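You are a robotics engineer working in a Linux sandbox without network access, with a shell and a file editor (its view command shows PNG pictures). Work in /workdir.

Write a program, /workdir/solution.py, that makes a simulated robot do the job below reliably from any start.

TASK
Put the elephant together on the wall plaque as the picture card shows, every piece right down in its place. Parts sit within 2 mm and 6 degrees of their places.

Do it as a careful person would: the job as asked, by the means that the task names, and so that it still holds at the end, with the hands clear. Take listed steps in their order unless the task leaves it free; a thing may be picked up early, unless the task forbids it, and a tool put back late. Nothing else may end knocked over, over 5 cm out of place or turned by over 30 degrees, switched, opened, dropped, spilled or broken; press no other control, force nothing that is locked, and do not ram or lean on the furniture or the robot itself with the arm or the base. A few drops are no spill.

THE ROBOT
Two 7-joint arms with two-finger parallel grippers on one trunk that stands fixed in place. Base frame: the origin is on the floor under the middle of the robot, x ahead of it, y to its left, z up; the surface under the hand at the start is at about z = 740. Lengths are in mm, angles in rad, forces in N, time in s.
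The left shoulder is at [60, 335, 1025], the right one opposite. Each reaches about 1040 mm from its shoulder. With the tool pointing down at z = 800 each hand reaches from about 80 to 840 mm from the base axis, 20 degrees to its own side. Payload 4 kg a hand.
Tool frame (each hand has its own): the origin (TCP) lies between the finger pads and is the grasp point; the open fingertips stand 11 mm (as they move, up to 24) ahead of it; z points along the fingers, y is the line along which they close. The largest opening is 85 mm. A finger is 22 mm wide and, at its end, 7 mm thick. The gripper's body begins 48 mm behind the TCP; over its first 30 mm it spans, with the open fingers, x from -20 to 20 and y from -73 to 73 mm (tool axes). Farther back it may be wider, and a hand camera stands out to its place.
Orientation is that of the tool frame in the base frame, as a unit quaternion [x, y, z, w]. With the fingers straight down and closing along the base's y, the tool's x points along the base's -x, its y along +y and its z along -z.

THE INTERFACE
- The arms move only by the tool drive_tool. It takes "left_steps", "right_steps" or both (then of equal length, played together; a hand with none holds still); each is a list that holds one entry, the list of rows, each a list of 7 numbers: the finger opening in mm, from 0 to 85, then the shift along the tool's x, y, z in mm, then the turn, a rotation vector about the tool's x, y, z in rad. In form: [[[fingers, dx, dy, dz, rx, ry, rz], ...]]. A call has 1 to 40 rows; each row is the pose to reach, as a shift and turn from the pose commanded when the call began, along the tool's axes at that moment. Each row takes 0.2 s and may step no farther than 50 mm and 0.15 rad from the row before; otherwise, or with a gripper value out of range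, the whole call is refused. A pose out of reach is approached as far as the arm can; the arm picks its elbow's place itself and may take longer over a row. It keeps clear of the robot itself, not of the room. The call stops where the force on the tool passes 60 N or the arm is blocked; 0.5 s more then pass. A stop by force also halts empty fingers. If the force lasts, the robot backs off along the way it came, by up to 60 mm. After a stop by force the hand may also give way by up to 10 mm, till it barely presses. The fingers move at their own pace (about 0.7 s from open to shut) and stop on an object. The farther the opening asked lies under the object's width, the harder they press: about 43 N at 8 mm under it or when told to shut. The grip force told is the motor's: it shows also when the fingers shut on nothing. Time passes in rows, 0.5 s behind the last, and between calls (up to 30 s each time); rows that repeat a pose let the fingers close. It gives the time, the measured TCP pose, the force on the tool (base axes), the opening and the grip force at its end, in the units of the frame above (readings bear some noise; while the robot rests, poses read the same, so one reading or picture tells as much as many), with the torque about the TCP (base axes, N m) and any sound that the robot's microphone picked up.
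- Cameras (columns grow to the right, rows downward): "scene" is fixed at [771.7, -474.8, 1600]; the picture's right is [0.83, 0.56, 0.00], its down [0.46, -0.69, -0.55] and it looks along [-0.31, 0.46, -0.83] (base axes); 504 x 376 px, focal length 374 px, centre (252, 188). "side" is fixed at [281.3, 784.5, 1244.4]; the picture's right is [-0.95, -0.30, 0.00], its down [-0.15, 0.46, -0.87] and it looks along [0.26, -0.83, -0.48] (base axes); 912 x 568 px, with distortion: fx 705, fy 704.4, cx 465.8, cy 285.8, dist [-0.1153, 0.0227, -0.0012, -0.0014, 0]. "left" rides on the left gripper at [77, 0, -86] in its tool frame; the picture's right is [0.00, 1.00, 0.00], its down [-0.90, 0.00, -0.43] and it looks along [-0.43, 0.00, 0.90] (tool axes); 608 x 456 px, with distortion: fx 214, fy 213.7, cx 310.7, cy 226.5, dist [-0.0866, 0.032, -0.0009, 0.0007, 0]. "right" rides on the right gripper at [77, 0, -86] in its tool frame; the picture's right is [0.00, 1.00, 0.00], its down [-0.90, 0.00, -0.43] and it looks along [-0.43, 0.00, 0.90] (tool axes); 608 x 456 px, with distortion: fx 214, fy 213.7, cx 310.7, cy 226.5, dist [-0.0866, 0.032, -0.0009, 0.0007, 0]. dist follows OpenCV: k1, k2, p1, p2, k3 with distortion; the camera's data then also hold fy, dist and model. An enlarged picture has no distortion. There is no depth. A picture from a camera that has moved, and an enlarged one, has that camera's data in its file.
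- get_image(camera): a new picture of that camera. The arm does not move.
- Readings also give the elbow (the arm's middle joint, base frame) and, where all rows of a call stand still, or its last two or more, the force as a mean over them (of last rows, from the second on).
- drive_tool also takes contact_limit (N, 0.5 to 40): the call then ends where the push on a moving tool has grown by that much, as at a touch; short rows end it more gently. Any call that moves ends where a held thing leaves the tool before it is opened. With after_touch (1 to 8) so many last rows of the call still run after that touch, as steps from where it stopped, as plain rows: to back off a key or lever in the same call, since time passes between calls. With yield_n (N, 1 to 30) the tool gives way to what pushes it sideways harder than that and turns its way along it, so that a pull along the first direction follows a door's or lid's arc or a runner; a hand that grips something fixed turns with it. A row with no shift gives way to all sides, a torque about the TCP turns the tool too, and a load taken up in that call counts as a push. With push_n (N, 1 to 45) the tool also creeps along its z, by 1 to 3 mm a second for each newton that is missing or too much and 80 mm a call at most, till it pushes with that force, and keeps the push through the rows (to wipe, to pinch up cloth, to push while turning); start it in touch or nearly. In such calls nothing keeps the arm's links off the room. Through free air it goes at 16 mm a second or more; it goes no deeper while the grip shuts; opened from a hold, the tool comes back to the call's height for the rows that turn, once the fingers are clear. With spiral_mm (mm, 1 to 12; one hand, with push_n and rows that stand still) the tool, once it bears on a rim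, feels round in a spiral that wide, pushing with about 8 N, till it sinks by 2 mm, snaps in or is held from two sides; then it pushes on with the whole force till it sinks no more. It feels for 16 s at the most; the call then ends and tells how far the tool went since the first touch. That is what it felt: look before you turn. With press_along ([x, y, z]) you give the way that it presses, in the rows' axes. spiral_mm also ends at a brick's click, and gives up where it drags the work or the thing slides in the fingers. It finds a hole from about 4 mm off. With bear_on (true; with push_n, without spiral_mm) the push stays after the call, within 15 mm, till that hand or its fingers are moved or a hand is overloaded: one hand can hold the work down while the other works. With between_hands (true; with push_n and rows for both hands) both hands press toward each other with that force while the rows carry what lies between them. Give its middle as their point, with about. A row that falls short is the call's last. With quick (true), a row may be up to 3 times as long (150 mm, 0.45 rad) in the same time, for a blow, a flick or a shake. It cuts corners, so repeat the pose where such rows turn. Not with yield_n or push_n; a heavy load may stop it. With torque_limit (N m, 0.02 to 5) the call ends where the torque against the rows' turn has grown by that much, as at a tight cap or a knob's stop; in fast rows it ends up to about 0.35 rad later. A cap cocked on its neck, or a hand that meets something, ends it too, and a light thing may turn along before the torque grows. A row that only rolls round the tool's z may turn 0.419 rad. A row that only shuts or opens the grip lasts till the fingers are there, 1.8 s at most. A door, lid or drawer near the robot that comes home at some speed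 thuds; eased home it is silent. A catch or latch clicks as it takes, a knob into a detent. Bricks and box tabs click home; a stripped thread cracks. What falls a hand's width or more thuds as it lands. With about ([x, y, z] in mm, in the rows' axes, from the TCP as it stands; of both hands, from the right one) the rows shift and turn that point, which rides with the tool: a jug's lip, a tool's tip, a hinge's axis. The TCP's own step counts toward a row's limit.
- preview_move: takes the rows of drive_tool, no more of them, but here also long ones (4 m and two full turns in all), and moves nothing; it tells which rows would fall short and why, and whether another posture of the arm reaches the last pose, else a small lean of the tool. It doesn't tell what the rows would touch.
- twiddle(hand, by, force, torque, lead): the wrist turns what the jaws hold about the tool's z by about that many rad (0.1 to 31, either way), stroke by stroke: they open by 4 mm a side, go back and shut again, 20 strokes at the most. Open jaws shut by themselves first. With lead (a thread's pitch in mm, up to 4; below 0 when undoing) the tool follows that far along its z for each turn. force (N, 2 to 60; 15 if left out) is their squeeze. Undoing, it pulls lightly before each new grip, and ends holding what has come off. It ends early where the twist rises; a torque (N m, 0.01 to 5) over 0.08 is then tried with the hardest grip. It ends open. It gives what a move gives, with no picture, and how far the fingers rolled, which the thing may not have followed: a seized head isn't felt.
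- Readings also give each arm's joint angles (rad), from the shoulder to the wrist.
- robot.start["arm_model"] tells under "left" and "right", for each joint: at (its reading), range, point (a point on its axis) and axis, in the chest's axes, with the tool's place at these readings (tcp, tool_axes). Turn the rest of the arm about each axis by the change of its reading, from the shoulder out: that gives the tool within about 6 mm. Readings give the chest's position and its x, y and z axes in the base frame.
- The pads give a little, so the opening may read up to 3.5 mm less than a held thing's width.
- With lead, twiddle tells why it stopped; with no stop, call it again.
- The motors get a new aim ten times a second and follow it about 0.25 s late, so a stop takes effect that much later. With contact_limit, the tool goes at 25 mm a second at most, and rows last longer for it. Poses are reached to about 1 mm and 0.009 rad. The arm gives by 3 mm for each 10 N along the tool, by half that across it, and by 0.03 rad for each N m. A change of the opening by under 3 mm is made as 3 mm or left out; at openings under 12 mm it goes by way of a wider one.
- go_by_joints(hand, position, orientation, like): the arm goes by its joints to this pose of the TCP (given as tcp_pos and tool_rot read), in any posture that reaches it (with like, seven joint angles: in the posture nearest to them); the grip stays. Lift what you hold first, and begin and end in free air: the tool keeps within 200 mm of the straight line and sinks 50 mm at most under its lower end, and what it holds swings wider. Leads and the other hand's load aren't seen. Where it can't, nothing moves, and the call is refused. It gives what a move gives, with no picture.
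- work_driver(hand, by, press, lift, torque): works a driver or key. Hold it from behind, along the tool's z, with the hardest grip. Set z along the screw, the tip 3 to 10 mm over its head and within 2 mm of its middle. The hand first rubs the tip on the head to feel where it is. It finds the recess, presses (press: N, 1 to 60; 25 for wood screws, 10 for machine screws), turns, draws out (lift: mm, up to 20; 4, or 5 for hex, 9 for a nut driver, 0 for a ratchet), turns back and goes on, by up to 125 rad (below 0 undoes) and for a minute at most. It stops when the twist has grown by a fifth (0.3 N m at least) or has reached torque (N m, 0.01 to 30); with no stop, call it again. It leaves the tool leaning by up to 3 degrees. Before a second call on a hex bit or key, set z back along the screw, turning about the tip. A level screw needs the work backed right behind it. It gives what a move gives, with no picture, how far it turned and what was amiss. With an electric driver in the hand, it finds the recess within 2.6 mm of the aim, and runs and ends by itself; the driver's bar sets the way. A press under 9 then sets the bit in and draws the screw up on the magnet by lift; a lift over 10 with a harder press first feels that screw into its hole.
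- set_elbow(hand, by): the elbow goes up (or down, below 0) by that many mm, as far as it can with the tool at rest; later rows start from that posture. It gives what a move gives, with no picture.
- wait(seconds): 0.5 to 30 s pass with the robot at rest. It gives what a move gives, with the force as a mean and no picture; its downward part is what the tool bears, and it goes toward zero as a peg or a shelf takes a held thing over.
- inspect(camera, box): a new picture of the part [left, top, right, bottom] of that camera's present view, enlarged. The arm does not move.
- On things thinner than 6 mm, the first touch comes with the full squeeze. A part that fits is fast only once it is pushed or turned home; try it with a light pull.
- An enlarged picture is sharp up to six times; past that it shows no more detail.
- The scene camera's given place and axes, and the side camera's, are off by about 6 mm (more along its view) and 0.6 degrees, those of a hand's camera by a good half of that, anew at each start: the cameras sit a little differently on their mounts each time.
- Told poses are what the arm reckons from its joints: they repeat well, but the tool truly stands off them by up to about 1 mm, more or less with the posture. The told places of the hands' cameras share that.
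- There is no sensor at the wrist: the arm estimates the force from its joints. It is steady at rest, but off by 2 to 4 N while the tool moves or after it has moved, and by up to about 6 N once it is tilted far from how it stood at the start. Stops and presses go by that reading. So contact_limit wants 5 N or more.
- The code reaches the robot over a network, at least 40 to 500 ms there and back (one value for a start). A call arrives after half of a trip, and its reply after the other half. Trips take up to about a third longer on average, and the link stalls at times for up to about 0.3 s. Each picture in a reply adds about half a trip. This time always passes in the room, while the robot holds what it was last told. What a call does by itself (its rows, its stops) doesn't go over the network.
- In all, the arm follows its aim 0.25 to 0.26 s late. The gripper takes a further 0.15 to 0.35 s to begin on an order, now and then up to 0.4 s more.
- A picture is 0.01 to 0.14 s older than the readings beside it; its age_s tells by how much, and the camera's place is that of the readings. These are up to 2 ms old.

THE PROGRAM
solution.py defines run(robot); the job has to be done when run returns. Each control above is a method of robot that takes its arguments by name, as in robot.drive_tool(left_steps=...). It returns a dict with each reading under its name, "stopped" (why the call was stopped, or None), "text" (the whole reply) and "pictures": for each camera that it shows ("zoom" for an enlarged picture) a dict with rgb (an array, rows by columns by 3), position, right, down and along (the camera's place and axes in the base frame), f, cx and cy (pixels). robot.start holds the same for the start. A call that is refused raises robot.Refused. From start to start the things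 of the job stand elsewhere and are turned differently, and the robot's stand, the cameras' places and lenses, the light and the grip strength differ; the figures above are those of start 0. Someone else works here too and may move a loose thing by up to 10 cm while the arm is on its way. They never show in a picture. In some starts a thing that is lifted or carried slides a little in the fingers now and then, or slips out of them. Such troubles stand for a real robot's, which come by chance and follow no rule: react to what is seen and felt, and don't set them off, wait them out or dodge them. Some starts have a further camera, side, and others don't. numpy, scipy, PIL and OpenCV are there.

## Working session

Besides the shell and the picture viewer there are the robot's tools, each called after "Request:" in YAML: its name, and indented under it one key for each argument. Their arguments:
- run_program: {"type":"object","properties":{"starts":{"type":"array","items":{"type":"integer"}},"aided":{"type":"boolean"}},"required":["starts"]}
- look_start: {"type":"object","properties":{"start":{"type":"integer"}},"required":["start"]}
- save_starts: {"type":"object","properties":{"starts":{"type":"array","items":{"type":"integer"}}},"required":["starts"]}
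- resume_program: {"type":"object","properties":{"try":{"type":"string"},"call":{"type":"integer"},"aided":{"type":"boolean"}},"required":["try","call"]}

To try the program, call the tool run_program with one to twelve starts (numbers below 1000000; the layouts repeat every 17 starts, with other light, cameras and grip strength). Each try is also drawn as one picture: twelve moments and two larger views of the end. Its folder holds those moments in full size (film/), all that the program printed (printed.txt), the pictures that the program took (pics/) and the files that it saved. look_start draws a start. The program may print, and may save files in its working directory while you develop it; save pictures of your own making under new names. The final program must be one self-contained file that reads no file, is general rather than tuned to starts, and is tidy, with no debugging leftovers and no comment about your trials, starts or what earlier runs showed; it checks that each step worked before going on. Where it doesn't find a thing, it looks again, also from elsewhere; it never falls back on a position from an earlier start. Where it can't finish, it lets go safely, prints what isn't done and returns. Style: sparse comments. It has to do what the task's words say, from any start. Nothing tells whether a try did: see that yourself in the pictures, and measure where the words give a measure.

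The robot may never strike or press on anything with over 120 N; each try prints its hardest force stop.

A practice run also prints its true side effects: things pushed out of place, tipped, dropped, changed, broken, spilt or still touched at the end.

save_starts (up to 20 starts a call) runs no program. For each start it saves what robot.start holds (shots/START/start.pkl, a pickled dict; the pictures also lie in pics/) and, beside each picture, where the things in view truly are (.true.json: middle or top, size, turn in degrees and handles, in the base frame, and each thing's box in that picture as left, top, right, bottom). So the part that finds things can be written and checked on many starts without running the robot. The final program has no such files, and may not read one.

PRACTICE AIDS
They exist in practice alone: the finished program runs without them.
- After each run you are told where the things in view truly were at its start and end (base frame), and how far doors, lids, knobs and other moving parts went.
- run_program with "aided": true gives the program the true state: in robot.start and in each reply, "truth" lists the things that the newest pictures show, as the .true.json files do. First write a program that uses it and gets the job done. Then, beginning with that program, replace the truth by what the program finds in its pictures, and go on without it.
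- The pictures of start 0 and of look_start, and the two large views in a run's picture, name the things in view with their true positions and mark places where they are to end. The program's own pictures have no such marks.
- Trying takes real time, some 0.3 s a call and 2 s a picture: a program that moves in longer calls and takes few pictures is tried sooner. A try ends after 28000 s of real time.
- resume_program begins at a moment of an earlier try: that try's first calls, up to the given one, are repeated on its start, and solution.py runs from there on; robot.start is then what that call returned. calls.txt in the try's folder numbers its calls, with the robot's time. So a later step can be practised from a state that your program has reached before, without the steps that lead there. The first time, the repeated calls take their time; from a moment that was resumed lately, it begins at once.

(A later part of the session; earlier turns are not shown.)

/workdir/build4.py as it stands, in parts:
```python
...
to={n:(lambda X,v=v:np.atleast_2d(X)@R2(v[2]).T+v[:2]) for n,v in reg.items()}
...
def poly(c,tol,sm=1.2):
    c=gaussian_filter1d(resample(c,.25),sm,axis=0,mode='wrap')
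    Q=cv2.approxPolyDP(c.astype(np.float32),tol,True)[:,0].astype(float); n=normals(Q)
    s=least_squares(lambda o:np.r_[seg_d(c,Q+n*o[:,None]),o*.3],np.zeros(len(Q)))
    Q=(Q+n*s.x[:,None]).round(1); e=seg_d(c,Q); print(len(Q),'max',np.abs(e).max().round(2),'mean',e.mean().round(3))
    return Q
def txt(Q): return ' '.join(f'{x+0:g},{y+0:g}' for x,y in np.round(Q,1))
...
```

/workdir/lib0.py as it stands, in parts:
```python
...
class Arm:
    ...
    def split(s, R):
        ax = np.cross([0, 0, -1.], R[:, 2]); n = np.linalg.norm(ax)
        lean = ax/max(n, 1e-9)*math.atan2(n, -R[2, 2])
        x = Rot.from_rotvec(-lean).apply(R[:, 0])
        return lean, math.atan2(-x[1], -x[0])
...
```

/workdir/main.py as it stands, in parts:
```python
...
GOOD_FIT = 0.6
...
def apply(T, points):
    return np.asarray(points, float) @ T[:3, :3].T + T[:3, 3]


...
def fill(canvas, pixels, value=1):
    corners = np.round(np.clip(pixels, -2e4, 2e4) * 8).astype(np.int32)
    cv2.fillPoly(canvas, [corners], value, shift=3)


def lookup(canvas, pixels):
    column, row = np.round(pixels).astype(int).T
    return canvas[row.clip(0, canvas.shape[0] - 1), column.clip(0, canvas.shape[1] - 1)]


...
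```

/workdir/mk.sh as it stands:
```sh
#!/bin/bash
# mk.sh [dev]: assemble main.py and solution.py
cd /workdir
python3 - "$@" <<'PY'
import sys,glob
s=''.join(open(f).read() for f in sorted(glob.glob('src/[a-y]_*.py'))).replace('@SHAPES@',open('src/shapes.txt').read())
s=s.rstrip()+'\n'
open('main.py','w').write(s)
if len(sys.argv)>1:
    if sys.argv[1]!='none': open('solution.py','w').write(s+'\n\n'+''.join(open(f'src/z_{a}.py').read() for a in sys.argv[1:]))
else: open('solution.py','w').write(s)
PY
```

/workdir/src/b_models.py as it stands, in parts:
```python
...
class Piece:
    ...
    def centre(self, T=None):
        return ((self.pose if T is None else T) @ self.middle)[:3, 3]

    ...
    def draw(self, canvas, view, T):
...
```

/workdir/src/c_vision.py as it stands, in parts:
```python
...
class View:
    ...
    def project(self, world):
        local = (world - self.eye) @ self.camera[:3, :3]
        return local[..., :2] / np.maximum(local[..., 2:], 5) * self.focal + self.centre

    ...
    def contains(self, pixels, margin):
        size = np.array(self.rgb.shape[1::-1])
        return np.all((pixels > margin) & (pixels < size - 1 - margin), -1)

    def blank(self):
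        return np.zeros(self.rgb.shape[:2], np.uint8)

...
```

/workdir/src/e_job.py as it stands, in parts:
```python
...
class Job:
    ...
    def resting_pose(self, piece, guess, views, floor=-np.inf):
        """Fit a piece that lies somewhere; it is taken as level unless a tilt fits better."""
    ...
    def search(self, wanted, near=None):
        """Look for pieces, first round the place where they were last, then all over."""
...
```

```bash
cd /workdir && cat src/e_job.py
```

```text
# ---------------------------------------------------------------- the job

Pick = namedtuple("Pick", "cost arm grasp opening")


def levelled(T, z=None):
    """The pose without its tilt, and at another height if one is given."""
    x, y, own = T[:3, 3]
    yaw = math.atan2(T[1, 0] - T[0, 1], T[0, 0] + T[1, 1])
    return pose((x, y, own if z is None else z), yaw * UP)


def turned(T, yaw):
    return pose(T[:3, 3], yaw * UP) @ pose(turn=T[:3, :3])


YAWS = sorted(np.arange(-11, 13) * math.pi / 12, key=abs)
PLAQUE_CORNERS = grid((-125, 125), (-90, 90), [0])


class Job:
    def __init__(self, robot):
        self.robot = robot
        self.arms = [Arm(robot, "left"), Arm(robot, "right")]
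        self.pieces = elephant()
        self.plaque = Plaque(self.pieces)
        self.board = self.active = None

    # -------- getting about

    def relief(self, without=None):
        known = [p for p in self.pieces if p.pose is not None and p is not without]
        return Relief(self.board, self.plaque.pose, known)

    def raised(self, arm, T, relief, opening=None):
        """The pose, lifted as far as the hand and its load need to pass over everything."""
        cloud = gripper_points(arm.opening if opening is None else opening)
        if arm.held:
            cloud = np.vstack([cloud, apply(arm.grip, arm.held.points)])
        over_all = self.board[2, 3] + CARRY_HEIGHT - apply(T, cloud)[:, 2].min()
        return lifted(T, max(0, over_all, 9 - relief.clearance(T, cloud)))

    def rise(self, arm):
        arm.move(self.raised(arm, arm.tool, self.relief(arm.held)), step=20.0)

    def travel(self, arm, target, opening=None):
        """Bring the hand to the target, or to a safe height over it."""
        if self.active not in (None, arm):
            self.park(self.active)
        self.active = arm
        relief = self.relief(arm.held)
        if self.raised(arm, arm.tool, relief)[2, 3] > arm.tool[2, 3] + 8:
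            self.rise(arm)
        if opening is not None:
            arm.opening = opening
        arm.move(*[self.raised(arm, T, relief) for T in arm.path([target], 110.0, 0.35)])

    def park(self, arm):
        aside = tool_pose(arm.shoulder + (340, 45 * arm.side, -25), arm.side * 1.0)
        if self.board is None:
            arm.move(aside)
        else:
            self.travel(arm, aside, 85)
        self.active = None

    def viewpoint(self, arm, point, radius, offset, like=None):
        """A tool pose near `like` that shows a round patch from about point + offset."""
        yaw = yaw_and_lean(arm.tool if like is None else like)[0]
        winding = arm.winding(arm.tool if like is None else like)
        homeward = unit((arm.shoulder - point) * (1, 1, 0))
        options = []
        for back, turn, pitch in itertools.product((0, 40, 90, 150, 220, 300), YAWS, (0, 0.2, 0.4)):
            eye = point + offset + back * homeward
            T = tool_pose(eye, yaw + turn) @ pose(turn=(0, pitch, 0)) @ pose(-CAMERA_AT)
            x, y, z = CAMERA_AXES.T @ T[:3, :3].T @ (point - eye)
            half = math.atan(radius / np.linalg.norm(point - eye))
            cropped = max(abs(math.atan2(y, z) + 0.2), abs(math.atan2(x, z)) - 0.25) + half - 0.6
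            options.append((back / 40 + abs(arm.winding(T) - winding) + 2 * pitch
                            + 20 * max(cropped, 0), T))
        for _, T in sorted(options, key=lambda option: option[0]):
            if arm.reaches(T):
                return T
        raise Setback("there is no place to look from")

    def look_at(self, arm, point, radius, offset, like=None):
        self.travel(arm, self.viewpoint(arm, point, radius, offset, like),
                    None if arm.held else 85)
        return arm.look(at_height(circle(point[:2], radius, 12), point[2]), 0)

    def nearest_arm(self, point):
        return min(self.arms, key=lambda arm: np.linalg.norm(arm.shoulder - point)
                   - (100 if arm is self.active else 0))

    # -------- knowing where things are

    def sight(self, view, thing, z=None):
        """The view, what may cover a thing whose middle is at z, and what may blend with it."""
        cover, alike = view.blank(), view.blank()
        for other in self.pieces:
            if other is thing or other.pose is None:
                continue
            above = math.inf if z is None else other.centre()[2] - z
            if above > 6:
                other.draw(cover, view, other.pose)
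            elif above > -6 or other.colour == thing.colour:
                other.draw(alike, view, other.pose)
        if thing.colour == "orange":
            fill(alike, view.project(apply(self.plaque.pose, at_height(points("painted legs"), 0))))
        return view, (grow(cover, view.focal / 90) | view.gripper_mask(), alike)

    def set_plaque(self, T):
        for piece in self.pieces:
            if piece.seated:
                piece.pose = T @ np.linalg.inv(self.plaque.pose) @ piece.pose
        self.plaque.pose = T

    def spot_plaque(self, view):
        sights = [self.sight(view, self.plaque)]
        fits = [fit(self.plaque, guess, sights, (8, 8, 8, 0.02, 0.02, 0.05), 8.0)
                for guess in plaque_guesses(view)]
        T, share = max(fits, key=lambda result: result[1], default=(None, 0))
        if share > GOOD_FIT - 0.15:
            self.set_plaque(levelled(T, None if self.board is None else self.board[2, 3]))
            return True
        return False

    def find_plaque(self, arm):
        for x, y in ((480, 150), (520, 0), (420, 300), (600, 150)):
            target = tool_pose((x, y * arm.side, TABLE_Z + 270), arm.side * 1.0)
            if self.board is None:
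                arm.move(target)
            else:
                self.travel(arm, target)
            ahead = grid((400, 800), (-250, 300), [TABLE_Z])
            if self.spot_plaque(arm.look(ahead, 0)) or self.spot_plaque(arm.look()):
                return
        raise Setback("the plaque cannot be found")

    def track_plaque(self, view):
        start = levelled(self.plaque.pose, self.board[2, 3])
        T, share = fit(self.plaque, start, [self.sight(view, self.plaque)],
                       (3, 3, 0.6, 0.002, 0.002, 0.02), 3.0)
        if share > GOOD_FIT - 0.15:
            self.set_plaque(T)
        return share > GOOD_FIT - 0.15

    def calibrate(self, arm):
        """Find how the hand camera sits from views of the plaque, and its height by a touch."""
        centre, seen = self.plaque.pose[:3, 3].copy(), []
        for winding, shift in ((0.6, (-60, 70)), (0.6, (-60, -70)), (2.1, (0, 0)), (3.7, (30, 0))):
            like = tool_pose(centre, arm.bearing(tool_pose(centre, 0)) + arm.side * winding)
            view = self.look_at(arm, centre, 130, np.r_[shift, 240], like)
            T, share = fit(self.plaque, self.plaque.pose, [self.sight(view, self.plaque)],
                           (8, 8, 8, 0.03, 0.03, 0.03), 9.0)
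            if share > GOOD_FIT:
                seen.append((view.camera, apply(np.linalg.inv(view.camera) @ T, PLAQUE_CORNERS)))
        if len(seen) < 3:
            raise Setback("the plaque is not seen well")

        def errors(v):
            corners = apply(self.plaque.pose @ pose(v[6:9], v[9:]), PLAQUE_CORNERS)
            misses = [apply(camera @ pose(v[:3], v[3:6]), local) - corners for camera, local in seen]
            return np.r_[np.ravel(misses) / 0.3, v[:6] / (4, 4, 4, 0.006, 0.006, 0.006)]

        best = least_squares(errors, np.zeros(12), x_scale="jac").x
        arm.mount = arm.mount @ pose(best[:3], best[3:6])
        plaque = self.plaque.pose @ pose(best[6:9], best[9:])

        bare = apply(plaque, (-50, -40, 0))
        touch = turned(tool_pose(bare + fingertip(16) * UP, 0), yaw_and_lean(arm.tool)[0])
        if not arm.reaches(lifted(touch, CARRY_HEIGHT)):
            touch[:3, 3] = apply(plaque, (105, -55, fingertip(16)))
        self.travel(arm, touch, 16)
        arm.move(lifted(touch, 12))
        arm.lower(lifted(touch, -9), 6.0)
        error = arm.tool[2, 3] - touch[2, 3]
        self.rise(arm)
        if abs(error) < 8:
            arm.mount = pose(CAMERA_AXES.T @ (-error * UP)) @ arm.mount
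            plaque = lifted(plaque, error)
        if arm is self.arms[0]:
            self.board = self.plaque.pose = levelled(plaque)
        else:
            arm.offset = (self.board[2, 3] - plaque[2, 3]) * UP

    def resting_pose(self, piece, guess, views, floor=-np.inf):
        """Fit a piece that lies somewhere; it is taken as level unless a tilt fits better."""
        sights = [self.sight(view, piece, piece.centre(guess)[2]) for view in views]
        T, share = fit(piece, guess, sights, (5, 5, 3, 0.15, 0.15, 0.15), 5.0, floor=floor)
        if tilt(T) < 0.15:
            level = levelled(T @ piece.middle) @ np.linalg.inv(piece.middle)
        elif piece.round and abs(tilt(T) - math.pi / 2) < 0.3:
            yaw = math.atan2(T[0, 2], -T[1, 2])
            level = (pose(piece.centre(T), yaw * UP) @ pose(turn=(math.pi / 2, 0, 0))
                     @ np.linalg.inv(piece.middle))
        else:
            return T, share
        level, level_share = fit(piece, level, sights, (2, 2, 2, 1e-4, 1e-4, 0.05), 2.5,
                                 pose(piece.centre(level)), floor)
        return (level, level_share) if level_share > share - 0.06 else (T, share)

    def spot_pieces(self, view, wanted):
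        ground = Relief(self.board, self.plaque.pose, [])

        def level(point):
            x, y, _ = apply(ground.to_board, point)
            if abs(x) < 520 and -300 < y < CARD_FOOT + 10:
                return point[2] - ground.clearance(pose(), [point])
            return None

        found = []
        for piece in wanted:
            cover, alike = self.sight(view, piece, self.board[2, 3])[1]
            unknown = cover | grow(alike, view.focal / 150)
            found += [(score, piece, T) for score, T in candidates(piece, view, unknown, level)[:2]]
        for _, piece, guess in sorted(found, key=lambda entry: -entry[0]):
            taken = [other.centre() for other in wanted if other.pose is not None]
            if piece.pose is not None or any(np.linalg.norm(piece.centre(guess) - place) < 14
                                             for place in taken):
                continue
            T, share = self.resting_pose(piece, guess, [view])
            if share > GOOD_FIT and view.contains(view.project(apply(T, piece.points)), 0).mean() > 0.8:
                piece.pose = T

    def search(self, wanted, near=None):
        """Look for pieces, first round the place where they were last, then all over."""
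        for piece in wanted:
            piece.pose, piece.seated = None, False
        places = [(-240, 50), (240, 50), (0, 40), (350, -60), (350, 140), (150, 150), (150, -130),
                  (-150, -130), (-150, 150), (-350, 140), (-350, -60)]
        looks = [(apply(self.board, (x, y, BOARD_Z)), 190 if k < 3 else 150)
                 for k, (x, y) in enumerate(places)]
        if near is not None:
            near = np.r_[near[:2], self.board[2, 3]]
            looks.sort(key=lambda look: np.linalg.norm(look[0] - near))
            looks.insert(0, (near, 140))
        for point, radius in looks:
            missing = [piece for piece in wanted if piece.pose is None]
            if not missing:
                return
            view = self.look_at(self.nearest_arm(point), point, radius, (radius + 120) * UP)
            self.spot_pieces(view, missing)

    # -------- choosing a way

    def picks(self, piece, T, relief):
        """Grasps that an arm can take on the piece at T, best first."""
        options = []
        for grasp in piece.grasps:
            tool = T @ grasp.tool
            if tool[2, 2] > -0.55 or abs(tool[2, 1]) > 0.45:
                continue
            arms = [arm for arm in self.arms if arm.reaches(lifted(tool, 45))]
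            if not arms or relief.clearance(tool, gripper_points(grasp.width - 1)) < 0.8:
                continue
            for play, extra in ((22, 0), (14, 0.3), (8, 1)):
                opening = min(grasp.width + play, 85)
                if min(relief.clearance(tool, gripper_points(o))
                       for o in (opening, (opening + grasp.width) / 2)) > 0.8:
                    cost = grasp.cost + extra + 3 * abs(tool[2, 1])
                    options += [Pick(cost + np.linalg.norm(arm.wrist(tool)) / 400
                                     + abs(arm.winding(tool) - 2.6) / 10, arm, grasp, opening)
                                for arm in arms]
                    break
        return sorted(options, key=lambda pick: pick.cost)

    @staticmethod
    def can_let_go(arm, tool, width, relief):
        return arm.reaches(lifted(tool, 40)) and all(
            relief.clearance(tool, gripper_points(opening)) > 0.2 for opening in (width, width + 6))

    def goal(self, piece):
        if piece.base is None:
            return self.plaque.pose @ piece.home
        return piece.base.pose @ np.linalg.inv(piece.base.home) @ piece.home

    def to_seat(self, piece, arm, grip, width, now, relief):
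        """The tool pose that puts the piece in its place, if the hand can take it."""
        goal = self.goal(piece)
        goals = [goal]
        if piece.round:
            yaw = twist(np.linalg.inv(goal) @ levelled(now @ grip))[5]
            goals = [goal @ pose(turn=(yaw + turn) * UP) for turn in YAWS]
        for goal in goals:
            tool = goal @ np.linalg.inv(grip)
            if tool[2, 2] > -0.9:
                break
            if self.can_let_go(arm, tool, width, relief):
                return tool
        return None

    def free_spots(self, piece, relief):
        """Bare places on the board, those first that both arms reach best."""
        radius = min(np.abs(piece.outline).max(), 32)
        patch = np.vstack([at_height(circle((0, 0), r, 24), 1) for r in np.arange(3, radius + 16, 5)])
        spots = apply(self.board, grid(np.arange(BOARD_X[0] + 35, BOARD_X[1] - 34, 20),
                                       np.arange(BOARD_Y[0] + 35, BOARD_Y[1] - 34, 20), [BOARD_Z]))
        spots = [spot for spot in spots if relief.clearance(pose(spot), patch) > 0]
        spots.sort(key=lambda spot: max(np.linalg.norm(spot - arm.shoulder) for arm in self.arms))
        return spots[:24:2]

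    def to_board(self, piece, arm, grip, width, now, relief, spots, upright):
        """A tool pose that sets the piece down where it is easier to take: upright or as it lay."""
        if upright:
            attitude = turned(levelled(now @ grip), 0)
        else:
            attitude = piece.pose
        if (attitude @ np.linalg.inv(grip))[2, 2] > -0.7:
            return None
        footprint = np.vstack([piece.points, at_height(piece.outline + 8 * piece.normals, 0)[::3]])
        for spot, yaw in itertools.product(spots, YAWS):
            T = turned(attitude, yaw)
            T[:3, 3] += spot - np.r_[piece.centre(T)[:2], apply(T, piece.points)[:, 2].min()]
            tool = T @ np.linalg.inv(grip)
            if not self.can_let_go(arm, tool, width, relief):
                continue
            if not upright:
                if T[:3, 2] @ unit((arm.shoulder - spot) * (1, 1, 0)) > 0.9:
                    return tool
            elif relief.clearance(lifted(T, 1), footprint) > 0 and any(
                    self.to_seat(piece, pick.arm, np.linalg.inv(pick.grasp.tool), pick.grasp.width,
                                 T @ pick.grasp.tool, relief) is not None
                    for pick in self.picks(piece, T, relief)):
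                return tool
        return None

    def routes(self, piece, relief):
        """Where to take a held piece, in order of merit, as functions of how it is held."""
        spots = self.free_spots(piece, relief)
        yield lambda *hold: self.to_seat(piece, *hold, relief)
        yield lambda *hold: self.to_board(piece, *hold, relief, spots, True)
        if tilt(piece.pose) > 0.8:
            yield lambda *hold: self.to_board(piece, *hold, relief, spots, False)

    def plan(self, piece, refused):
        relief = self.relief(piece)
        picks = [pick for pick in self.picks(piece, piece.pose, relief)
                 if (pick.arm, id(pick.grasp)) not in refused]
        for route, pick in itertools.product(self.routes(piece, relief), picks):
            tool = piece.pose @ pick.grasp.tool
            target = route(pick.arm, np.linalg.inv(pick.grasp.tool), pick.grasp.width, tool)
            if target is not None:
                return pick, target
        raise Setback("there is no way to take it")

    # -------- handling a piece

    def size_up(self, piece, arm, like):
        """A close view from above, or from the end if the piece lies on its side."""
        radius = np.abs(piece.outline).max() + 18
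        axis = piece.pose[:3, 2] * (1, 1, 0) if tilt(piece.pose) > 0.8 else 0
        view = self.look_at(arm, piece.centre(), radius, 175 * UP + 110 * axis, like)
        T, share = self.resting_pose(piece, piece.pose, [view])
        if share > GOOD_FIT and not piece.round:
            piece.pose = T
            return view
        last, piece.pose = piece.pose, None
        self.spot_pieces(view, [piece])
        if piece.pose is None:
            piece.pose = last
            raise Setback("it is not where it was")
        return view

    def fetch(self, piece):
        """Pick the piece up; gives the arm that holds it."""
        refused, top, owner = set(), None, None
        for _ in range(12):
            pick, target = self.plan(piece, refused)
            arm, tool = pick.arm, piece.pose @ pick.grasp.tool
            if arm is not owner:
                top, owner = self.size_up(piece, arm, tool), arm
                continue
            if not arm.can_follow([lifted(tool, 45), tool, lifted(tool, 45), lifted(target, 40), target]):
                refused.add((arm, id(pick.grasp)))
                continue
            self.travel(arm, tool, pick.opening)
            side = arm.look(apply(piece.pose, piece.points))
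            T, share = self.resting_pose(piece, piece.pose, [top, side])
            if share < GOOD_FIT:
                raise Setback("it is not where it was")
            piece.pose = T
            again = [p for p in self.picks(piece, T, self.relief(piece))
                     if p.grasp is pick.grasp and p.arm is arm]
            if again:
                self.take(piece, again[0])
                return arm
            refused.add((arm, id(pick.grasp)))
        raise Setback("there is no way to take it")

    def take(self, piece, pick):
        arm, grasp = pick.arm, pick.grasp
        tool = piece.pose @ grasp.tool
        approach = unit(UP - tool[2, 1] * tool[:3, 1])
        arm.opening = pick.opening
        arm.move(pose(22 * approach) @ tool)
        left = arm.lower(tool)
        if left > 4:
            raise Setback("something is in the fingers' way")
        if arm.reply["stopped"]:
            arm.move(lifted(arm.tool, 1.0))
        arm.set_fingers(grasp.width - 9, 5)
        if abs(arm.reading("opening") - grasp.width) > 5.5:
            raise Setback("the fingers did not close on it")
        arm.held, arm.width = piece, grasp.width
        arm.grip = np.linalg.inv(arm.tool) @ piece.pose
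        self.rise(arm)
        self.see_grip(arm, True)

    def see_grip(self, arm, fresh=False):
        """Measure how the held piece sits in the fingers."""
        piece, start = arm.held, arm.tool @ arm.grip
        view = arm.look(apply(start, piece.points))
        sights = [self.sight(view, piece, piece.centre(start)[2])]
        pads = arm.tool @ pose((fingertip(arm.width) - 4) * UP)
        close = (3, 3, 0.5, 0.015, 0.015, 0.1) if fresh else (1, 0.5, 0.2, 0.003, 0.005, 0.01)
        T, share = fit(piece, start, sights, close, 4.0, pads)
        slid, slid_share = fit(piece, start, sights, (5, 2, 5, 0.02, 0.2, 0.05), 7.0, pads)
        if slid_share > share + 0.08:
            T, share = slid, slid_share
        if share < GOOD_FIT - 0.1:
            raise Setback("it does not sit in the fingers as it should")
        arm.grip = np.linalg.inv(arm.tool) @ T
        return T

    def see_plaque(self, arm):
        """Fit the plaque round the place of the held piece, which hides some of it."""
        piece, lay = arm.held, arm.held.pose
        piece.pose = arm.tool @ arm.grip
        try:
            if not self.track_plaque(arm.look(apply(self.plaque.pose, PLAQUE_CORNERS), 0)):
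                self.find_plaque(arm)
                return False
            return True
        finally:
            piece.pose = lay

    def let_go(self, arm):
        piece, arm.held = arm.held, None
        piece.pose = arm.tool @ arm.grip
        arm.set_fingers(arm.width + 6)
        self.rise(arm)

    def insert(self, arm):
        """Lower the held piece into its place; False if the hand cannot do that with this grip."""
        piece, relief = arm.held, self.relief(arm.held)

        def seat():
            return self.to_seat(piece, arm, arm.grip, arm.width, arm.tool, self.relief(piece))

        for _ in range(3):
            if seat() is None:
                return False
            self.travel(arm, seat())
            if self.see_plaque(arm):
                break
        for attempt in range(4):
            for height in (10, 4):
                if seat() is None:
                    return False
                if height == 10 and attempt == 0:
                    self.see_grip(arm)
                    continue
                arm.move(lifted(seat(), piece.entry + height), step=20.0)
                self.see_grip(arm)
            target = seat()
            if target is None:
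                return False
            arm.move(lifted(target, piece.entry + 2.5))
            arm.lower(lifted(target, -3))
            if arm.tool[2, 3] - target[2, 3] > 1.0:
                arm.press(12, **({"spiral_mm": 3} if attempt else {}))
            if arm.tool[2, 3] - target[2, 3] < 2.0:
                return True
            arm.move(lifted(arm.tool, 8))
        return False

    def check_seat(self, arm, piece, views=()):
        """Look at a placed piece from above and note whether it is down in its place."""
        goal = self.goal(piece)
        point = piece.centre(goal)
        top = self.look_at(arm, point, 85, 165 * UP)
        self.track_plaque(top)
        goal = self.goal(piece)
        if piece.round:
            goal = levelled(piece.pose)
            goal[:3, 3] = self.goal(piece)[:3, 3]
        T, share = self.resting_pose(piece, goal, [top, *views], goal[2, 3] + piece.entry + 1.5)
        x, y, z, _, _, yaw = twist(np.linalg.inv(goal) @ T)
        if share < GOOD_FIT - 0.1:
            raise Setback("it is not seen in its place")
        piece.seated = math.hypot(x, y) < 1.9 and z < 1.8 and tilt(T) < 0.05 and abs(yaw) < 0.08
        piece.pose = levelled(T, goal[2, 3]) if piece.seated else T

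    def handle(self, piece):
        """Move the piece once: into its place, or else to where it can be taken better."""
        arm = self.fetch(piece)
        if self.insert(arm):
            self.let_go(arm)
            self.check_seat(arm, piece, [arm.look(apply(piece.pose, piece.points))])
            return
        for route in list(self.routes(piece, self.relief(piece)))[1:]:
            target = route(arm, arm.grip, arm.width, arm.tool)
            if target is not None:
                self.set_down(arm, target)
                piece.pose = target @ arm.grip
                return
        raise Setback("there is no place to set it down")

    def set_down(self, arm, target):
        self.travel(arm, target)
        arm.move(lifted(target, 14))
        arm.lower(lifted(target, -6))
        self.let_go(arm)

    def recover(self, piece):
        """Free the working hand, setting down whatever it holds; gives where the piece may be."""
        arm = self.active
        near = None if piece.pose is None else piece.centre()
        if arm is None:
            return near
        if arm.held:
            near, arm.held = arm.tool[:3, 3], None
            if arm.reading("opening") > arm.opening + 1.5:
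                arm.lower(lifted(arm.tool, -90))
        if arm.opening < 85:
            arm.set_fingers(arm.reading("opening") + 8)
        self.rise(arm)
        return near

    def place(self, piece):
        near = None
        for _ in range(7):
            try:
                if piece.pose is None or near is not None:
                    self.search([piece], near)
                    near = None
                if piece.pose is None:
                    print(f"{piece.name}: cannot be found")
                    return
                self.handle(piece)
                if piece.seated:
                    return
            except Setback as setback:
                print(f"{piece.name}: {setback}; looking again")
                near = self.recover(piece)

    def assemble(self):
        self.park(self.arms[1])
        self.active = self.arms[0]
        self.find_plaque(self.arms[0])
        self.board = self.plaque.pose
        for arm in self.arms:
            self.calibrate(arm)
        self.search(self.pieces)
        for _ in range(2):
            for piece in self.pieces:
                if not piece.seated and (piece.base is None or piece.base.seated):
                    self.place(piece)


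def run(robot):
    job = Job(robot)
    try:
        job.assemble()
    except (Setback, robot.Refused) as trouble:
        print(f"Stopped early: {trouble}")
    if job.active:
        job.park(job.active)
    left = [piece.name for piece in job.pieces if not piece.seated]
    print("Not in place: " + ", ".join(left) if left else "The elephant is together.")
```

```bash
cd /workdir && cat src/z_dev.py && cat build4.py && cat src/shapes.txt && cat ov.py && cat t3.py
```

```text
# ======== development tail
import pickle, sys, time, traceback, os
np.set_printoptions(suppress=True, precision=2, linewidth=200)
DEV = dict(n=0, calls=0, pics=0, truth={}, job=None)
def _fmt(T):
    return f"{np.round(T[:3,3],1)} yaw {math.degrees(math.atan2(T[1,0],T[0,0])):.1f} tilt {math.degrees(tilt(T)):.1f}"
_fit = fit
def fit(thing, start, sights, spread, reach=4.0, frame=None, floor=-np.inf):
    T, share = _fit(thing, start, sights, spread, reach, frame, floor)
    DEV['n'] += 1
    who = sys._getframe(1).f_code.co_name
    d = twist(np.linalg.inv(start) @ T)
    print(f"   fit{DEV['n']} {who} {thing.name} pics {[v.number for v,_ in sights]} share {share:.2f} -> {_fmt(T)} d {d[:3]} {np.degrees(d[3:])}")
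    ims = []
    for view, masks in sights:
        im = view.rgb.clip(0,255).astype(np.uint8).copy()
        for m, col in zip(masks, ((255,0,255),(0,255,255))):
            cv2.drawContours(im, cv2.findContours(m, cv2.RETR_LIST, cv2.CHAIN_APPROX_NONE)[0], -1, col, 1)
        at, normals, found, scale = match_edges(thing, T, view, masks, 1.0, floor)
        px = view.project(apply(T, at)); e = ((px-found)*normals).sum(1)
        for q, x in zip(px, e):
            col = (255,0,0) if np.isnan(x) else (0,255,0) if abs(x) < 3*math.hypot(.3,.12*scale) else (0,0,255)
            cv2.circle(im, (int(q[0]*8), int(q[1]*8)), 10, col, -1, cv2.LINE_AA, 3)
        cv2.putText(im, f"{DEV['n']} {who} {thing.name} {share:.2f}", (4,16), 0, .55, (255,255,255), 2)
        ims.append(cv2.resize(im, (608,456)))
    cv2.imwrite(f"fit{DEV['n']:03d}.jpg", np.hstack(ims)[...,::-1], [1, 80])
    return T, share
_look = Arm.look
def look(self, region=None, margin=12.0):
    v = _look(self, region, margin); DEV['pics'] += 1; v.number = DEV['pics']
    job = DEV['job']
    state = dict(rgb=cv2.imencode('.png', DEV['shot']['rgb'])[1], focal=v.focal, centre=v.centre, camera=v.camera, tool=v.tool, opening=v.opening, hand=self.hand,
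                 pieces={p.name: (p.pose, p.seated) for p in job.pieces}, plaque=job.plaque.pose, board=job.board, grip=self.grip, held=self.held and self.held.name, width=self.width, call=DEV['calls'])
    pickle.dump(state, open(f'view{v.number:03d}.pkl', 'wb'))
    print(f"   pic{v.number} {self.hand} f {v.focal:.0f} eye {v.eye.round()} call {DEV['calls']}")
    return v
Arm.look = look
_drive = Arm.drive
def drive(self, poses, **options):
    try:
        return _drive(self, poses, **options)
    finally:
        m = self.tool[:3,3]-poses[-1][:3,3]; r = self.reply
        who = sys._getframe(1).f_code.co_name + '<' + sys._getframe(2).f_code.co_name
        extra = [l for l in r['text'].split('\n') if not l.startswith(('left_','right_','t:','chest','left joints','right joints'))]
        print(f"  c{DEV['calls']} t{r['t']} {self.hand} {who} n{len(poses)} {options or ''} at {self.tool[:3,3].round(1)} miss {m.round(1)} {np.degrees(twist(np.linalg.inv(poses[-1])@self.tool)[3:]).round(1)} w{self.winding(self.tool):.1f} j7 {self.reading('joint angles')[6]:.1f} o{self.opening:.0f}/{self.reading('opening')} F{self.reading('ft_force')}", *[e[:260] for e in extra])
Arm.drive = drive
def _wrap(name, show):
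    f = getattr(Job, name)
    def g(self, *a, **k):
        t = time.process_time(); r = f(self, *a, **k); print(f" {name}", show(self, r, *a), f"cpu {time.process_time()-t:.1f}"); return r
    setattr(Job, name, g)
_wrap('plan', lambda s, r, p, *a: f"{p.name} {r[0].arm.hand} cost {r[0].cost:.1f} gcost {r[0].grasp.cost} w {r[0].grasp.width:.1f} open {r[0].opening:.0f} pitch {180-math.degrees(tilt(r[0].grasp.tool)):.0f} target {r[1][:3,3].round()}")
_wrap('calibrate', lambda s, r, arm: f"{arm.hand} mount {CAMERA_AXES@arm.mount[:3,3]} {np.degrees(twist(arm.mount)[3:])} offset {arm.offset} plaque {_fmt(s.plaque.pose)}")
_wrap('check_seat', lambda s, r, arm, p, *a: f"{p.name} seated {p.seated} rel {twist(np.linalg.inv(s.plaque.pose@p.home)@p.pose)[:3]} {np.degrees(twist(np.linalg.inv(s.plaque.pose@p.home)@p.pose)[3:])}")
_wrap('spot_pieces', lambda s, r, v, w: '; '.join(f"{p.name}: {'-' if p.pose is None else _fmt(p.pose)}" for p in w))
_cand = candidates
def candidates(piece, view, unknown, level):
    r = _cand(piece, view, unknown, level); print('   cand', piece.name, [(round(s,2), T[:2,3].round().tolist()) for s, T in r]); return r
_init = Job.__init__
def init(self, robot):
    _init(self, robot); DEV['job'] = self
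Job.__init__ = init
class Proxy:
    def __init__(self, robot): self.r = robot
    def __getattr__(self, name):
        f = getattr(self.r, name)
        if name in ('start', 'Refused'): return f
        def g(**k):
            DEV['calls'] += 1; r = f(**k)
            if name == 'inspect': DEV['shot'] = r['pictures']['zoom']
            if name == 'preview_move': print('   preview', r['text'][:200].replace('\n', ' '))
            return r
        return g
_run = run
def run(robot):
    try:
        _run(Proxy(robot))
    except Exception:
        traceback.print_exc(file=sys.stdout)
    print('calls', DEV['calls'], 'pics', DEV['pics'], 'cpu', time.process_time())
from build1 import *
import textwrap
M=pickle.load(open('models1.pkl','rb')); reg=pickle.load(open('reg.pkl','rb')); F=pickle.load(open('paint.pkl','rb'))
def R2(a): return np.array([[np.cos(a),-np.sin(a)],[np.sin(a),np.cos(a)]])
def sim(src,dst):
    s=[complex(*a) for a in src]; d=[complex(*a) for a in dst]; k=(d[1]-d[0])/(s[1]-s[0]); print('scale',abs(k),np.degrees(np.angle(k)))
    def f(X):
        z=(np.atleast_2d(X)@[1,1j]-s[0])*k+d[0]; return np.c_[z.real,z.imag]
    return f
to={n:(lambda X,v=v:np.atleast_2d(X)@R2(v[2]).T+v[:2]) for n,v in reg.items()}
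to['ear piece']=sim([(-5.85,12.95),(-2.85,-7.0)],[(-39,37.03),(-36.03,17.07)])
to['saddle cloth piece']=sim([(-16.15,16.43),(17.65,16.22)],[(8.03,35),(41.97,35)])
def seg_d(P,Q):
    A=Q; B=np.roll(Q,-1,0); d=B-A; t=(((P[:,None]-A)*d).sum(2)/(d*d).sum(1)).clip(0,1)
    e=P[:,None]-A-t[...,None]*d; k=np.linalg.norm(e,axis=2).argmin(1); i=np.arange(len(P)); n=np.c_[d[:,1],-d[:,0]]/np.linalg.norm(d,axis=1)[:,None]
    return (e[i,k]*n[k]).sum(1)
def poly(c,tol,sm=1.2):
    c=gaussian_filter1d(resample(c,.25),sm,axis=0,mode='wrap')
    Q=cv2.approxPolyDP(c.astype(np.float32),tol,True)[:,0].astype(float); n=normals(Q)
    s=least_squares(lambda o:np.r_[seg_d(c,Q+n*o[:,None]),o*.3],np.zeros(len(Q)))
    Q=(Q+n*s.x[:,None]).round(1); e=seg_d(c,Q); print(len(Q),'max',np.abs(e).max().round(2),'mean',e.mean().round(3))
    return Q
def txt(Q): return ' '.join(f'{x+0:g},{y+0:g}' for x,y in np.round(Q,1))
D={}
for n in to:
    D[n]=txt(poly(to[n](M[n]['c']),.13))
D['head cap']=txt(poly(to['head piece'](F['head yellow'][0][0]),.2))
D['head eye']=txt(poly(to['head piece'](F['head white'][0][0]),.2))
D['head dots']=txt(to['head piece']([b[1] for b in sorted(F['head white'][1:],key=lambda b:b[1][0])]))
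for l in('front leg','hind leg'):
    D[l+' band']=txt(poly(to[l+' piece'](F[l+' yellow'][0][0]),.6,.5))
    t=[]
    for b in F[l+' white']:
        q=to[l+' piece'](b[0]); d=seg_d(q,to[l+' piece'](M[l+' piece']['c'])); q=q[d<-1.2]
        s=least_squares(lambda v:np.linalg.norm(q-v[:2],axis=1)-v[2],[*q.mean(0),2.8]); print(l,s.x); t.append(s.x[:2])
    D[l+' toes']=txt(sorted(t,key=lambda a:a[0]))
D['tail tuft']=txt(poly(to['tail piece'](F['tail dark'][0][0]),.45,.5))
e=to['ear piece']([b[1] for b in F['ear white']]); m=e.mean(0); D['ear dots']=txt(e[np.argsort(np.arctan2(*(e-m).T))])
g=to['saddle cloth piece']([b[1] for b in F['saddle green']]); m=g.mean(0); print('ring',m,np.linalg.norm(g-m,axis=1).mean(),np.sort(np.degrees(np.arctan2(*(g-m).T[::-1]))))
for k,v in D.items(): print(k); print(textwrap.fill(v,92,initial_indent='    ',subsequent_indent='    '))
pickle.dump(D,open('data.pkl','wb'))
im=cv2.imread('v/plaque.png').astype(int)
row=im[int((95+40)*7)]; x=np.arange(len(row))/7-130+.5/7
def ed(v,x): 
    g=np.gradient(gaussian_filter1d(v.astype(float),1)); return [(round(float((x[i-2:i+3]*np.abs(g[i-2:i+3])).sum()/np.abs(g[i-2:i+3]).sum()),2),int(g[i])) for i in range(2,len(g)-2) if abs(g[i])>8 and abs(g[i])>=abs(g[i-1]) and abs(g[i])>abs(g[i+1])]
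print(ed(row[:,2],x)); col=im[:,int((130-60)*7)]; print(ed(col[:,2],95-np.arange(len(col))/7-.5/7))
SHAPES = {
    "tail": """
        73.7,32.7 72.9,32.2 72.2,31.4 71.9,30.5 71.8,29.5 73.7,24.9 75.1,20.3 75.9,19 78.7,16.3
        81.1,12.5 84.1,6.4 85.3,2.6 87.1,-7.8 87.7,-10.2 86.9,-15.1 87,-16.9 87.5,-18.5
        88.7,-20.7 89.9,-22.6 93.5,-26.5 95.9,-28.2 97,-28.3 97.9,-28.2 98.8,-27.7 99.5,-26.9
        100.3,-24.8 101.1,-20.1 101.3,-15.9 100.7,-12.7 99,-8.5 98.8,-5.8 97.7,2.9 96.9,6.8
        95.7,10.4 93.4,15.7 91.4,19.7 89.4,22.9 86.3,26.8 83.2,29.3 80.3,30.9 75.9,32.7
        74.7,32.9""",
    "trunk": """
        -106.8,63.7 -108,62.8 -109.1,61.7 -109.9,60.2 -110.2,58.7 -110.2,57.5 -110,56
        -106.6,49.3 -106,47.1 -106.5,45.4 -109.3,38.9 -110.3,35.8 -111.4,29.2 -112,23
        -111.9,19.4 -111.2,15.2 -110.4,12.6 -108.4,8 -105.9,4 -104,1.7 -102.3,-0.2 -98.7,-2.9
        -94.3,-4.7 -88.5,-5.5 -83.3,-5 -78.4,-3.9 -73.4,-1.7 -71,-0.3 -68.8,1.4 -68.1,2.7
        -68.1,4.2 -68.8,5.5 -71.6,8.4 -73.5,10.7 -77.1,16.7 -78.6,17.6 -80.1,17.6 -85.1,14.3
        -88,13.5 -89.8,13.3 -90.9,13.8 -92.1,14.8 -93.4,16.6 -94.7,19 -95.4,20.9 -95.6,22.4
        -95.8,25.6 -95.6,29.1 -95.2,33.6 -93,40.5 -92.2,43.7 -92,46.9 -92.5,50.2 -93.7,53.4
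        -95.1,56.1 -97.9,60.3 -99.6,62.4 -101.2,63.6 -103.1,64.2 -104.9,64.3""",
    "head": """
        -52.8,55.9 -55.5,55.5 -57.9,54.7 -60.2,53.8 -62.9,52.4 -65.6,50.6 -67.5,49 -69.1,47.4
        -70.8,45.3 -72.2,43.2 -73.3,40.9 -75,35.9 -75.8,29.8 -75.9,27 -75.6,23.8 -75.1,21.3
        -74.3,18.9 -71.9,14.2 -68.6,9.9 -64.9,6.5 -62.5,5.1 -60.5,4.1 -55.5,2.4 -50.6,1.7
        -46.1,1.9 -40.7,3.1 -35.6,5.2 -31.3,7.8 -29.6,9.3 -27.9,11.1 -26.7,13 -25.5,15.2
        -23.8,20.2 -23,25.9 -22.9,29.4 -23.1,32.1 -23.6,35.3 -24.3,38.2 -26.3,43.4 -27.6,45.8
        -29,47.9 -31.4,50.4 -35,52.7 -40.2,54.6 -43.4,55.3 -47.3,55.9 -50.1,56.1""",
    "body": """
        71,22.5 69.6,26 67.3,30.2 64.4,34.2 61.4,37.3 58.4,39.6 55.8,41.1 52.3,42.5 48.5,43.5
        43.8,44.2 37.3,44.8 29.5,45.1 22.3,45.1 7.6,43.9 -11.8,41.8 -17.8,40.8 -19.1,40.2
        -20.1,39.3 -20.5,38.4 -20.5,36.9 -19.6,31.3 -19.6,26.5 -20.3,21 -21.7,16 -23,12.7
        -25,9.3 -27.1,7.1 -30.4,4.1 -30.9,2.9 -30.9,1.6 -29.7,-1.1 -28.1,-4 -26.3,-6.4
        -24.4,-8.3 -22.6,-9.7 -20.2,-11 -16.8,-12 -14.1,-12.6 -6.4,-13.1 5.6,-13 29.4,-13.4
        50.1,-12.7 56.1,-12.2 58.9,-11.8 63.2,-10.5 66.1,-8.6 67.5,-7.1 68.7,-5.5 70.5,-1.6
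        71.2,1 72,4.4 72.6,10.7 72.3,16.9""",
    "front leg": """
        -20.8,-15 -22.2,-16.1 -22.7,-17.8 -21,-38.8 -24.3,-58.8 -24.4,-60.1 -24.3,-61.1
        -23.2,-62.4 -22.2,-62.8 -21.3,-63 -2.2,-63 0,-62.7 1.3,-61.5 1.8,-59.8 0,-39.1 1.4,-20.1
        1.2,-18.1 0,-16.8 -1.4,-16.4 -10.4,-16.2 -14.7,-15.8 -19.3,-14.9""",
    "hind leg": """
        68,-12.5 66.7,-12.5 62.6,-14.3 57.4,-15.4 53,-15.8 42.5,-16.2 41.5,-16.6 40.7,-17.2
        39.8,-18.7 40.1,-20.7 42.2,-27.4 53.8,-44.6 54.2,-46.4 57.3,-62.1 58.2,-63.6 59.8,-64.4
        61.5,-64.2 79.6,-59.9 80.5,-59.5 81.3,-58.9 82,-57.3 81.6,-55.3 70.3,-25.6 70.1,-23.9
        70.4,-15.1 69.7,-13.5 68.9,-12.9""",
    "ear": """
        -37.5,48.2 -40.8,47.7 -43.2,47 -45.5,45.6 -47.1,44 -48,42.1 -48.5,39.2 -48.7,36.2
        -48.6,32.2 -48,26.5 -47.2,22 -45.5,15.8 -43.7,11.1 -41.7,7.4 -39.2,4.2 -38,3.3 -36.7,2.5
        -35.5,2.1 -34.5,2.1 -33.3,2.3 -31.7,3 -28.4,5.3 -25.4,8.6 -22.9,12.4 -20.2,17.7
        -18.6,22.2 -18,25.9 -17.9,30.4 -18.4,34.1 -19.5,38 -21,40.9 -23,43.2 -26.2,45.5
        -30.1,47.2 -34,48.1""",
    "saddle cloth": """
        1.2,42.1 0.2,41.3 -0.5,40.3 -0.9,39.1 -0.9,37.9 -0.1,3.1 0.2,1.4 1.2,0 2.2,-0.8
        23.7,-7.6 25.2,-7.9 26.9,-7.5 46.9,-1.1 48.3,-0.5 49.2,0.3 49.9,1.6 50.2,3.1 51,37.8
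        50.8,39.8 49.7,41.5 48.6,42.2 47.2,42.5 25.1,45.1 3.7,42.6""",
    "tuft": """
        88.1,-7.9 88.5,-10.6 87.6,-16 88.2,-18.8 94.2,-26.4 96.4,-27.5 98.2,-27.5 99.7,-24.9
        100.6,-18 100.4,-14.3 98.3,-8.1""",
    "cap": """
        -42,53.9 -42.6,54.4 -45.2,54.9 -50,55.3 -53.4,55.1 -56.8,54.3 -60.7,52.8 -64.3,50.6
        -67.1,48.2 -69,46.2 -69.2,45.6 -67,44.4 -62.5,43.2 -57.1,43.3 -54.1,43.9 -50,45.6
        -47.4,47.3 -44.1,50.6""",
    "eye": """
        -67.6,30.1 -67.2,29.5 -65.7,28.4 -62.3,27.4 -60.8,27.6 -57.9,28.4 -56,29.3 -55.4,30
        -56.1,31 -58.1,32.3 -60.1,33.3 -62,33.7 -63.4,33.4 -65.3,32.4 -67,31.1""",
    "cap dots": """
        -68.7,41.8 -64.4,40.6 -59.9,40 -55.5,40.5 -51.1,41.8 -47.2,43.9 -43.7,46.7 -40.8,50.2""",
    "ear dots": """
        -33.9,5.3 -37.4,6.8 -39.8,10.2 -41.6,13.9 -43,17.9 -44.1,21.9 -44.9,25.9 -45.4,30.1
        -45.7,34.2 -45.6,38.4 -44.5,42.4 -41,44.5 -36.9,45.1 -32.8,44.8 -28.9,43.4 -25.4,41.2
        -22.8,38 -21.5,34 -20.9,29.9 -21,25.8 -21.9,21.7 -23.5,17.8 -25.4,14.2 -27.7,10.7
        -30.5,7.6""",
    "front band": "-22.2,-50 -0.4,-49.8 -0.3,-44.6 -20.9,-44.4",
    "front toes": "-18.5,-60.9 -11.5,-60.9 -4.5,-60.9",
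    "hind band": "77.6,-47.4 75.4,-42.5 55.1,-47.5 56.6,-52.7",
    "hind toes": "62.1,-62.7 69,-61 75.7,-59.3",
    "painted legs": "2,-58 50,-58 51,-42 38,-15 2,-15",
    "head pegs": "-39,37 -36,17",
    "body pegs": "8,35 42,35",
}
import sys,cv2,numpy as np
# ov.py dir n1 n2 ... -> v/ov.png
d=sys.argv[1]; tiles=[]
for n in sys.argv[2:]:
    im=cv2.imread(f'{d}/fit{int(n):03d}.jpg')
    tiles+=[im[:,k:k+608] for k in range(0,im.shape[1],608)]
c=3 if len(tiles)>4 else 2
while len(tiles)%c: tiles.append(tiles[0]*0)
cv2.imwrite('/workdir/v/ov.png',np.vstack([np.hstack(tiles[i:i+c]) for i in range(0,len(tiles),c)]))
import pickle,time,os,sys
os.makedirs('/tmp/t3',exist_ok=True)
out,MOUNT,PL=pickle.load(open('cal3.pkl','rb'))
exec(open('solution.py').read())
os.chdir('/tmp/t3')
class R: start=pickle.load(open('/workdir/shots/1/start.pkl','rb'))
job=Job(R)
def mkview(i):
    o=out[i]; p=o[2]['pictures']['zoom']; h=o[1]; l=o[3]
    v=View(cv2.GaussianBlur(p['rgb'].astype(np.float32),(0,0),.7),p['f'],(p['cx']-.5,p['cy']-.5),np.linalg.inv(o[2]['Tb']),pose(l[h+'_tcp_pos'],Rotation.from_quat(l[h+'_tool_rot']).as_matrix()),l[h+'_opening']); v.number=i; return v
t=time.time(); print(job.spot_plaque(mkview(0)),time.time()-t); job.board=job.plaque.pose
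for i in (2,5,8,36,22): job.track_plaque(mkview(i))
for i in (14,15,16,17,26,27,28,29,30,39,47,53,64,71,76,80):
    for p in job.pieces: p.pose=None
    job.spot_pieces(mkview(i),job.pieces)
```

```bash
cd /workdir && cat > /tmp/eye.py <<'E'
exec(open('build4.py').read().split("D={}")[0])
print([ (len(b[0]), b[1]) for b in F['head dark']])
print(textwrap.fill(txt(poly(to['head piece'](F['head dark'][0][0]),.2)),92,initial_indent='        ',subsequent_indent='        '))
E
PYTHONPATH=. python3 /tmp/eye.py
```

```text
Traceback (most recent call last):
  File "/tmp/eye.py", line 1, in <module>
    exec(open('build4.py').read().split("D={}")[0])
    ~~~~^^^^^^^^^^^^^^^^^^^^^^^^^^^^^^^^^^^^^^^^^^^
  File "<string>", line 1, in <module>
  File "/workdir/build1.py", line 1, in <module>
    exec(open('cal0.py').read().split('out=pickle')[0]); exec('def H'+open('cal0.py').read().split('def H')[1].split('G=np.array')[0])
    ~~~~^^^^^^^^^^^^^^^^^^^^^^^^^^^^^^^^^^^^^^^^^^^^^^^
  File "<string>", line 1, in <module>
ModuleNotFoundError: No module named 'cv2'
```

View /workdir/start0/pics/000_scene.png

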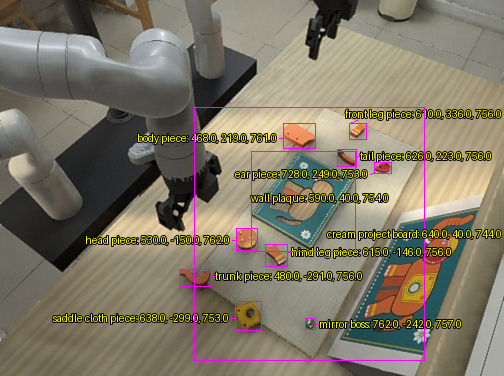

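```bash
cd /workdir && cp /tmp/eye.py eye.py && python3 eye.py
```

```text
scale 1.0002702320974504 -0.0884532237219436
scale 1.0041226316564864 0.3559751148450126
[(587, array([-12.185,   1.212]))]
16 max 0.11 mean 0.006
        -68.4,30.1 -67.8,29 -66.2,27.9 -64,27.1 -61.9,26.7 -59.8,27.1 -56.7,28.1 -55.1,29.1
        -54.6,30.2 -55.4,31.4 -57.6,32.8 -60.1,34 -62.2,34.4 -64,33.9 -66.2,32.6 -67.7,31.3
```

```bash
cd /workdir && python3 - <<'E'
import re
s=open('src/shapes.txt').read()
s=re.sub(r'"eye": """\n.*?""",','''"eye": """
        -68.4,30.1 -67.8,29 -66.2,27.9 -64,27.1 -61.9,26.7 -59.8,27.1 -56.7,28.1 -55.1,29.1
        -54.6,30.2 -55.4,31.4 -57.6,32.8 -60.1,34 -62.2,34.4 -64,33.9 -66.2,32.6 -67.7,31.3""",''',s,flags=re.S)
open('src/shapes.txt','w').write(s)
s=open('src/e_job.py').read()
old=s[s.index("        for _, piece, guess in sorted(found"):s.index("    def search(")]
new='''        taken = view.blank()
        for _, piece, guess in sorted(found, key=lambda entry: -entry[0]):
            if piece.pose is not None or lookup(taken, view.project(piece.centre(guess)[None])):
                continue
            T, share = self.resting_pose(piece, guess, [view])
            shown = view.contains(view.project(apply(T, piece.points)), 0).mean()
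            if (share > GOOD_FIT + 0.1 and shown > 0.8
                    and np.linalg.norm(piece.centre(T) - piece.centre(guess)) < 15):
                piece.pose = T
                piece.draw(taken, view, T)

'''
s=s.replace(old,new)
open('src/e_job.py','w').write(s)
E
./mk.sh dev && python3 t3.py | grep -v "^   " | cut -c1-600
```

```text
True 0.08959841728210449
 spot_pieces tail: -; trunk: -; head: -; body: [490.1 319.2 749.7] yaw 108.1 tilt 0.0; front leg: -; hind leg: -; ear: -; saddle cloth: -; mirror boss: - cpu 0.8
 spot_pieces tail: -; trunk: -; head: -; body: -; front leg: [610.  334.3 750. ] yaw -10.0 tilt 0.0; hind leg: -; ear: -; saddle cloth: -; mirror boss: - cpu 0.5
 spot_pieces tail: [670.5 259.2 750.3] yaw -1.8 tilt 2.0; trunk: -; head: -; body: -; front leg: -; hind leg: -; ear: -; saddle cloth: -; mirror boss: - cpu 0.5
 spot_pieces tail: -; trunk: -; head: -; body: -; front leg: -; hind leg: -; ear: [744.9 297.2 749.7] yaw -170.9 tilt 0.0; saddle cloth: -; mirror boss: - cpu 0.6
 spot_pieces tail: -; trunk: -; head: [ 523.1 -143.2  748.9] yaw 10.9 tilt 0.0; body: -; front leg: -; hind leg: -; ear: -; saddle cloth: -; mirror boss: - cpu 0.7
 spot_pieces tail: -; trunk: [ 491.  -286.2  748.5] yaw -80.3 tilt 0.0; head: -; body: -; front leg: -; hind leg: -; ear: -; saddle cloth: -; mirror boss: - cpu 0.7
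 spot_pieces tail: -; trunk: -; head: -; body: -; front leg: -; hind leg: [ 657.5 -165.3  748.9] yaw -148.4 tilt 0.0; ear: -; saddle cloth: -; mirror boss: - cpu 0.6
 spot_pieces tail: -; trunk: -; head: -; body: -; front leg: -; hind leg: -; ear: -; saddle cloth: [ 622.1 -283.5  748.6] yaw -34.3 tilt 0.0; mirror boss: - cpu 0.7
 spot_pieces tail: -; trunk: -; head: -; body: -; front leg: -; hind leg: -; ear: -; saddle cloth: -; mirror boss: [ 728.1 -195.4  748.8] yaw -0.2 tilt 0.0 cpu 0.2
 spot_pieces tail: -; trunk: -; head: -; body: [490.  319.2 749.8] yaw 108.2 tilt 0.0; front leg: -; hind leg: -; ear: -; saddle cloth: -; mirror boss: - cpu 0.8
 spot_pieces tail: [670.1 259.  750. ] yaw -1.6 tilt 0.0; trunk: -; head: -; body: -; front leg: -; hind leg: -; ear: -; saddle cloth: -; mirror boss: - cpu 0.5
 spot_pieces tail: -; trunk: -; head: -; body: -; front leg: -; hind leg: -; ear: [745.  297.3 749.9] yaw -170.9 tilt 0.0; saddle cloth: -; mirror boss: - cpu 0.6
 spot_pieces tail: -; trunk: -; head: [ 523.1 -143.1  749. ] yaw 11.0 tilt 0.0; body: -; front leg: -; hind leg: -; ear: -; saddle cloth: -; mirror boss: - cpu 0.7
 spot_pieces tail: -; trunk: [ 491.3 -286.3  748.9] yaw -80.3 tilt 0.0; head: -; body: -; front leg: -; hind leg: -; ear: -; saddle cloth: -; mirror boss: - cpu 0.7
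 spot_pieces tail: -; trunk: -; head: -; body: -; front leg: -; hind leg: -; ear: -; saddle cloth: [ 622.2 -283.3  749. ] yaw -34.3 tilt 0.0; mirror boss: - cpu 0.6
 spot_pieces tail: -; trunk: -; head: -; body: -; front leg: -; hind leg: -; ear: -; saddle cloth: -; mirror boss: [ 728.6 -195.2  748.3] yaw 1.9 tilt 0.0 cpu 0.2
```

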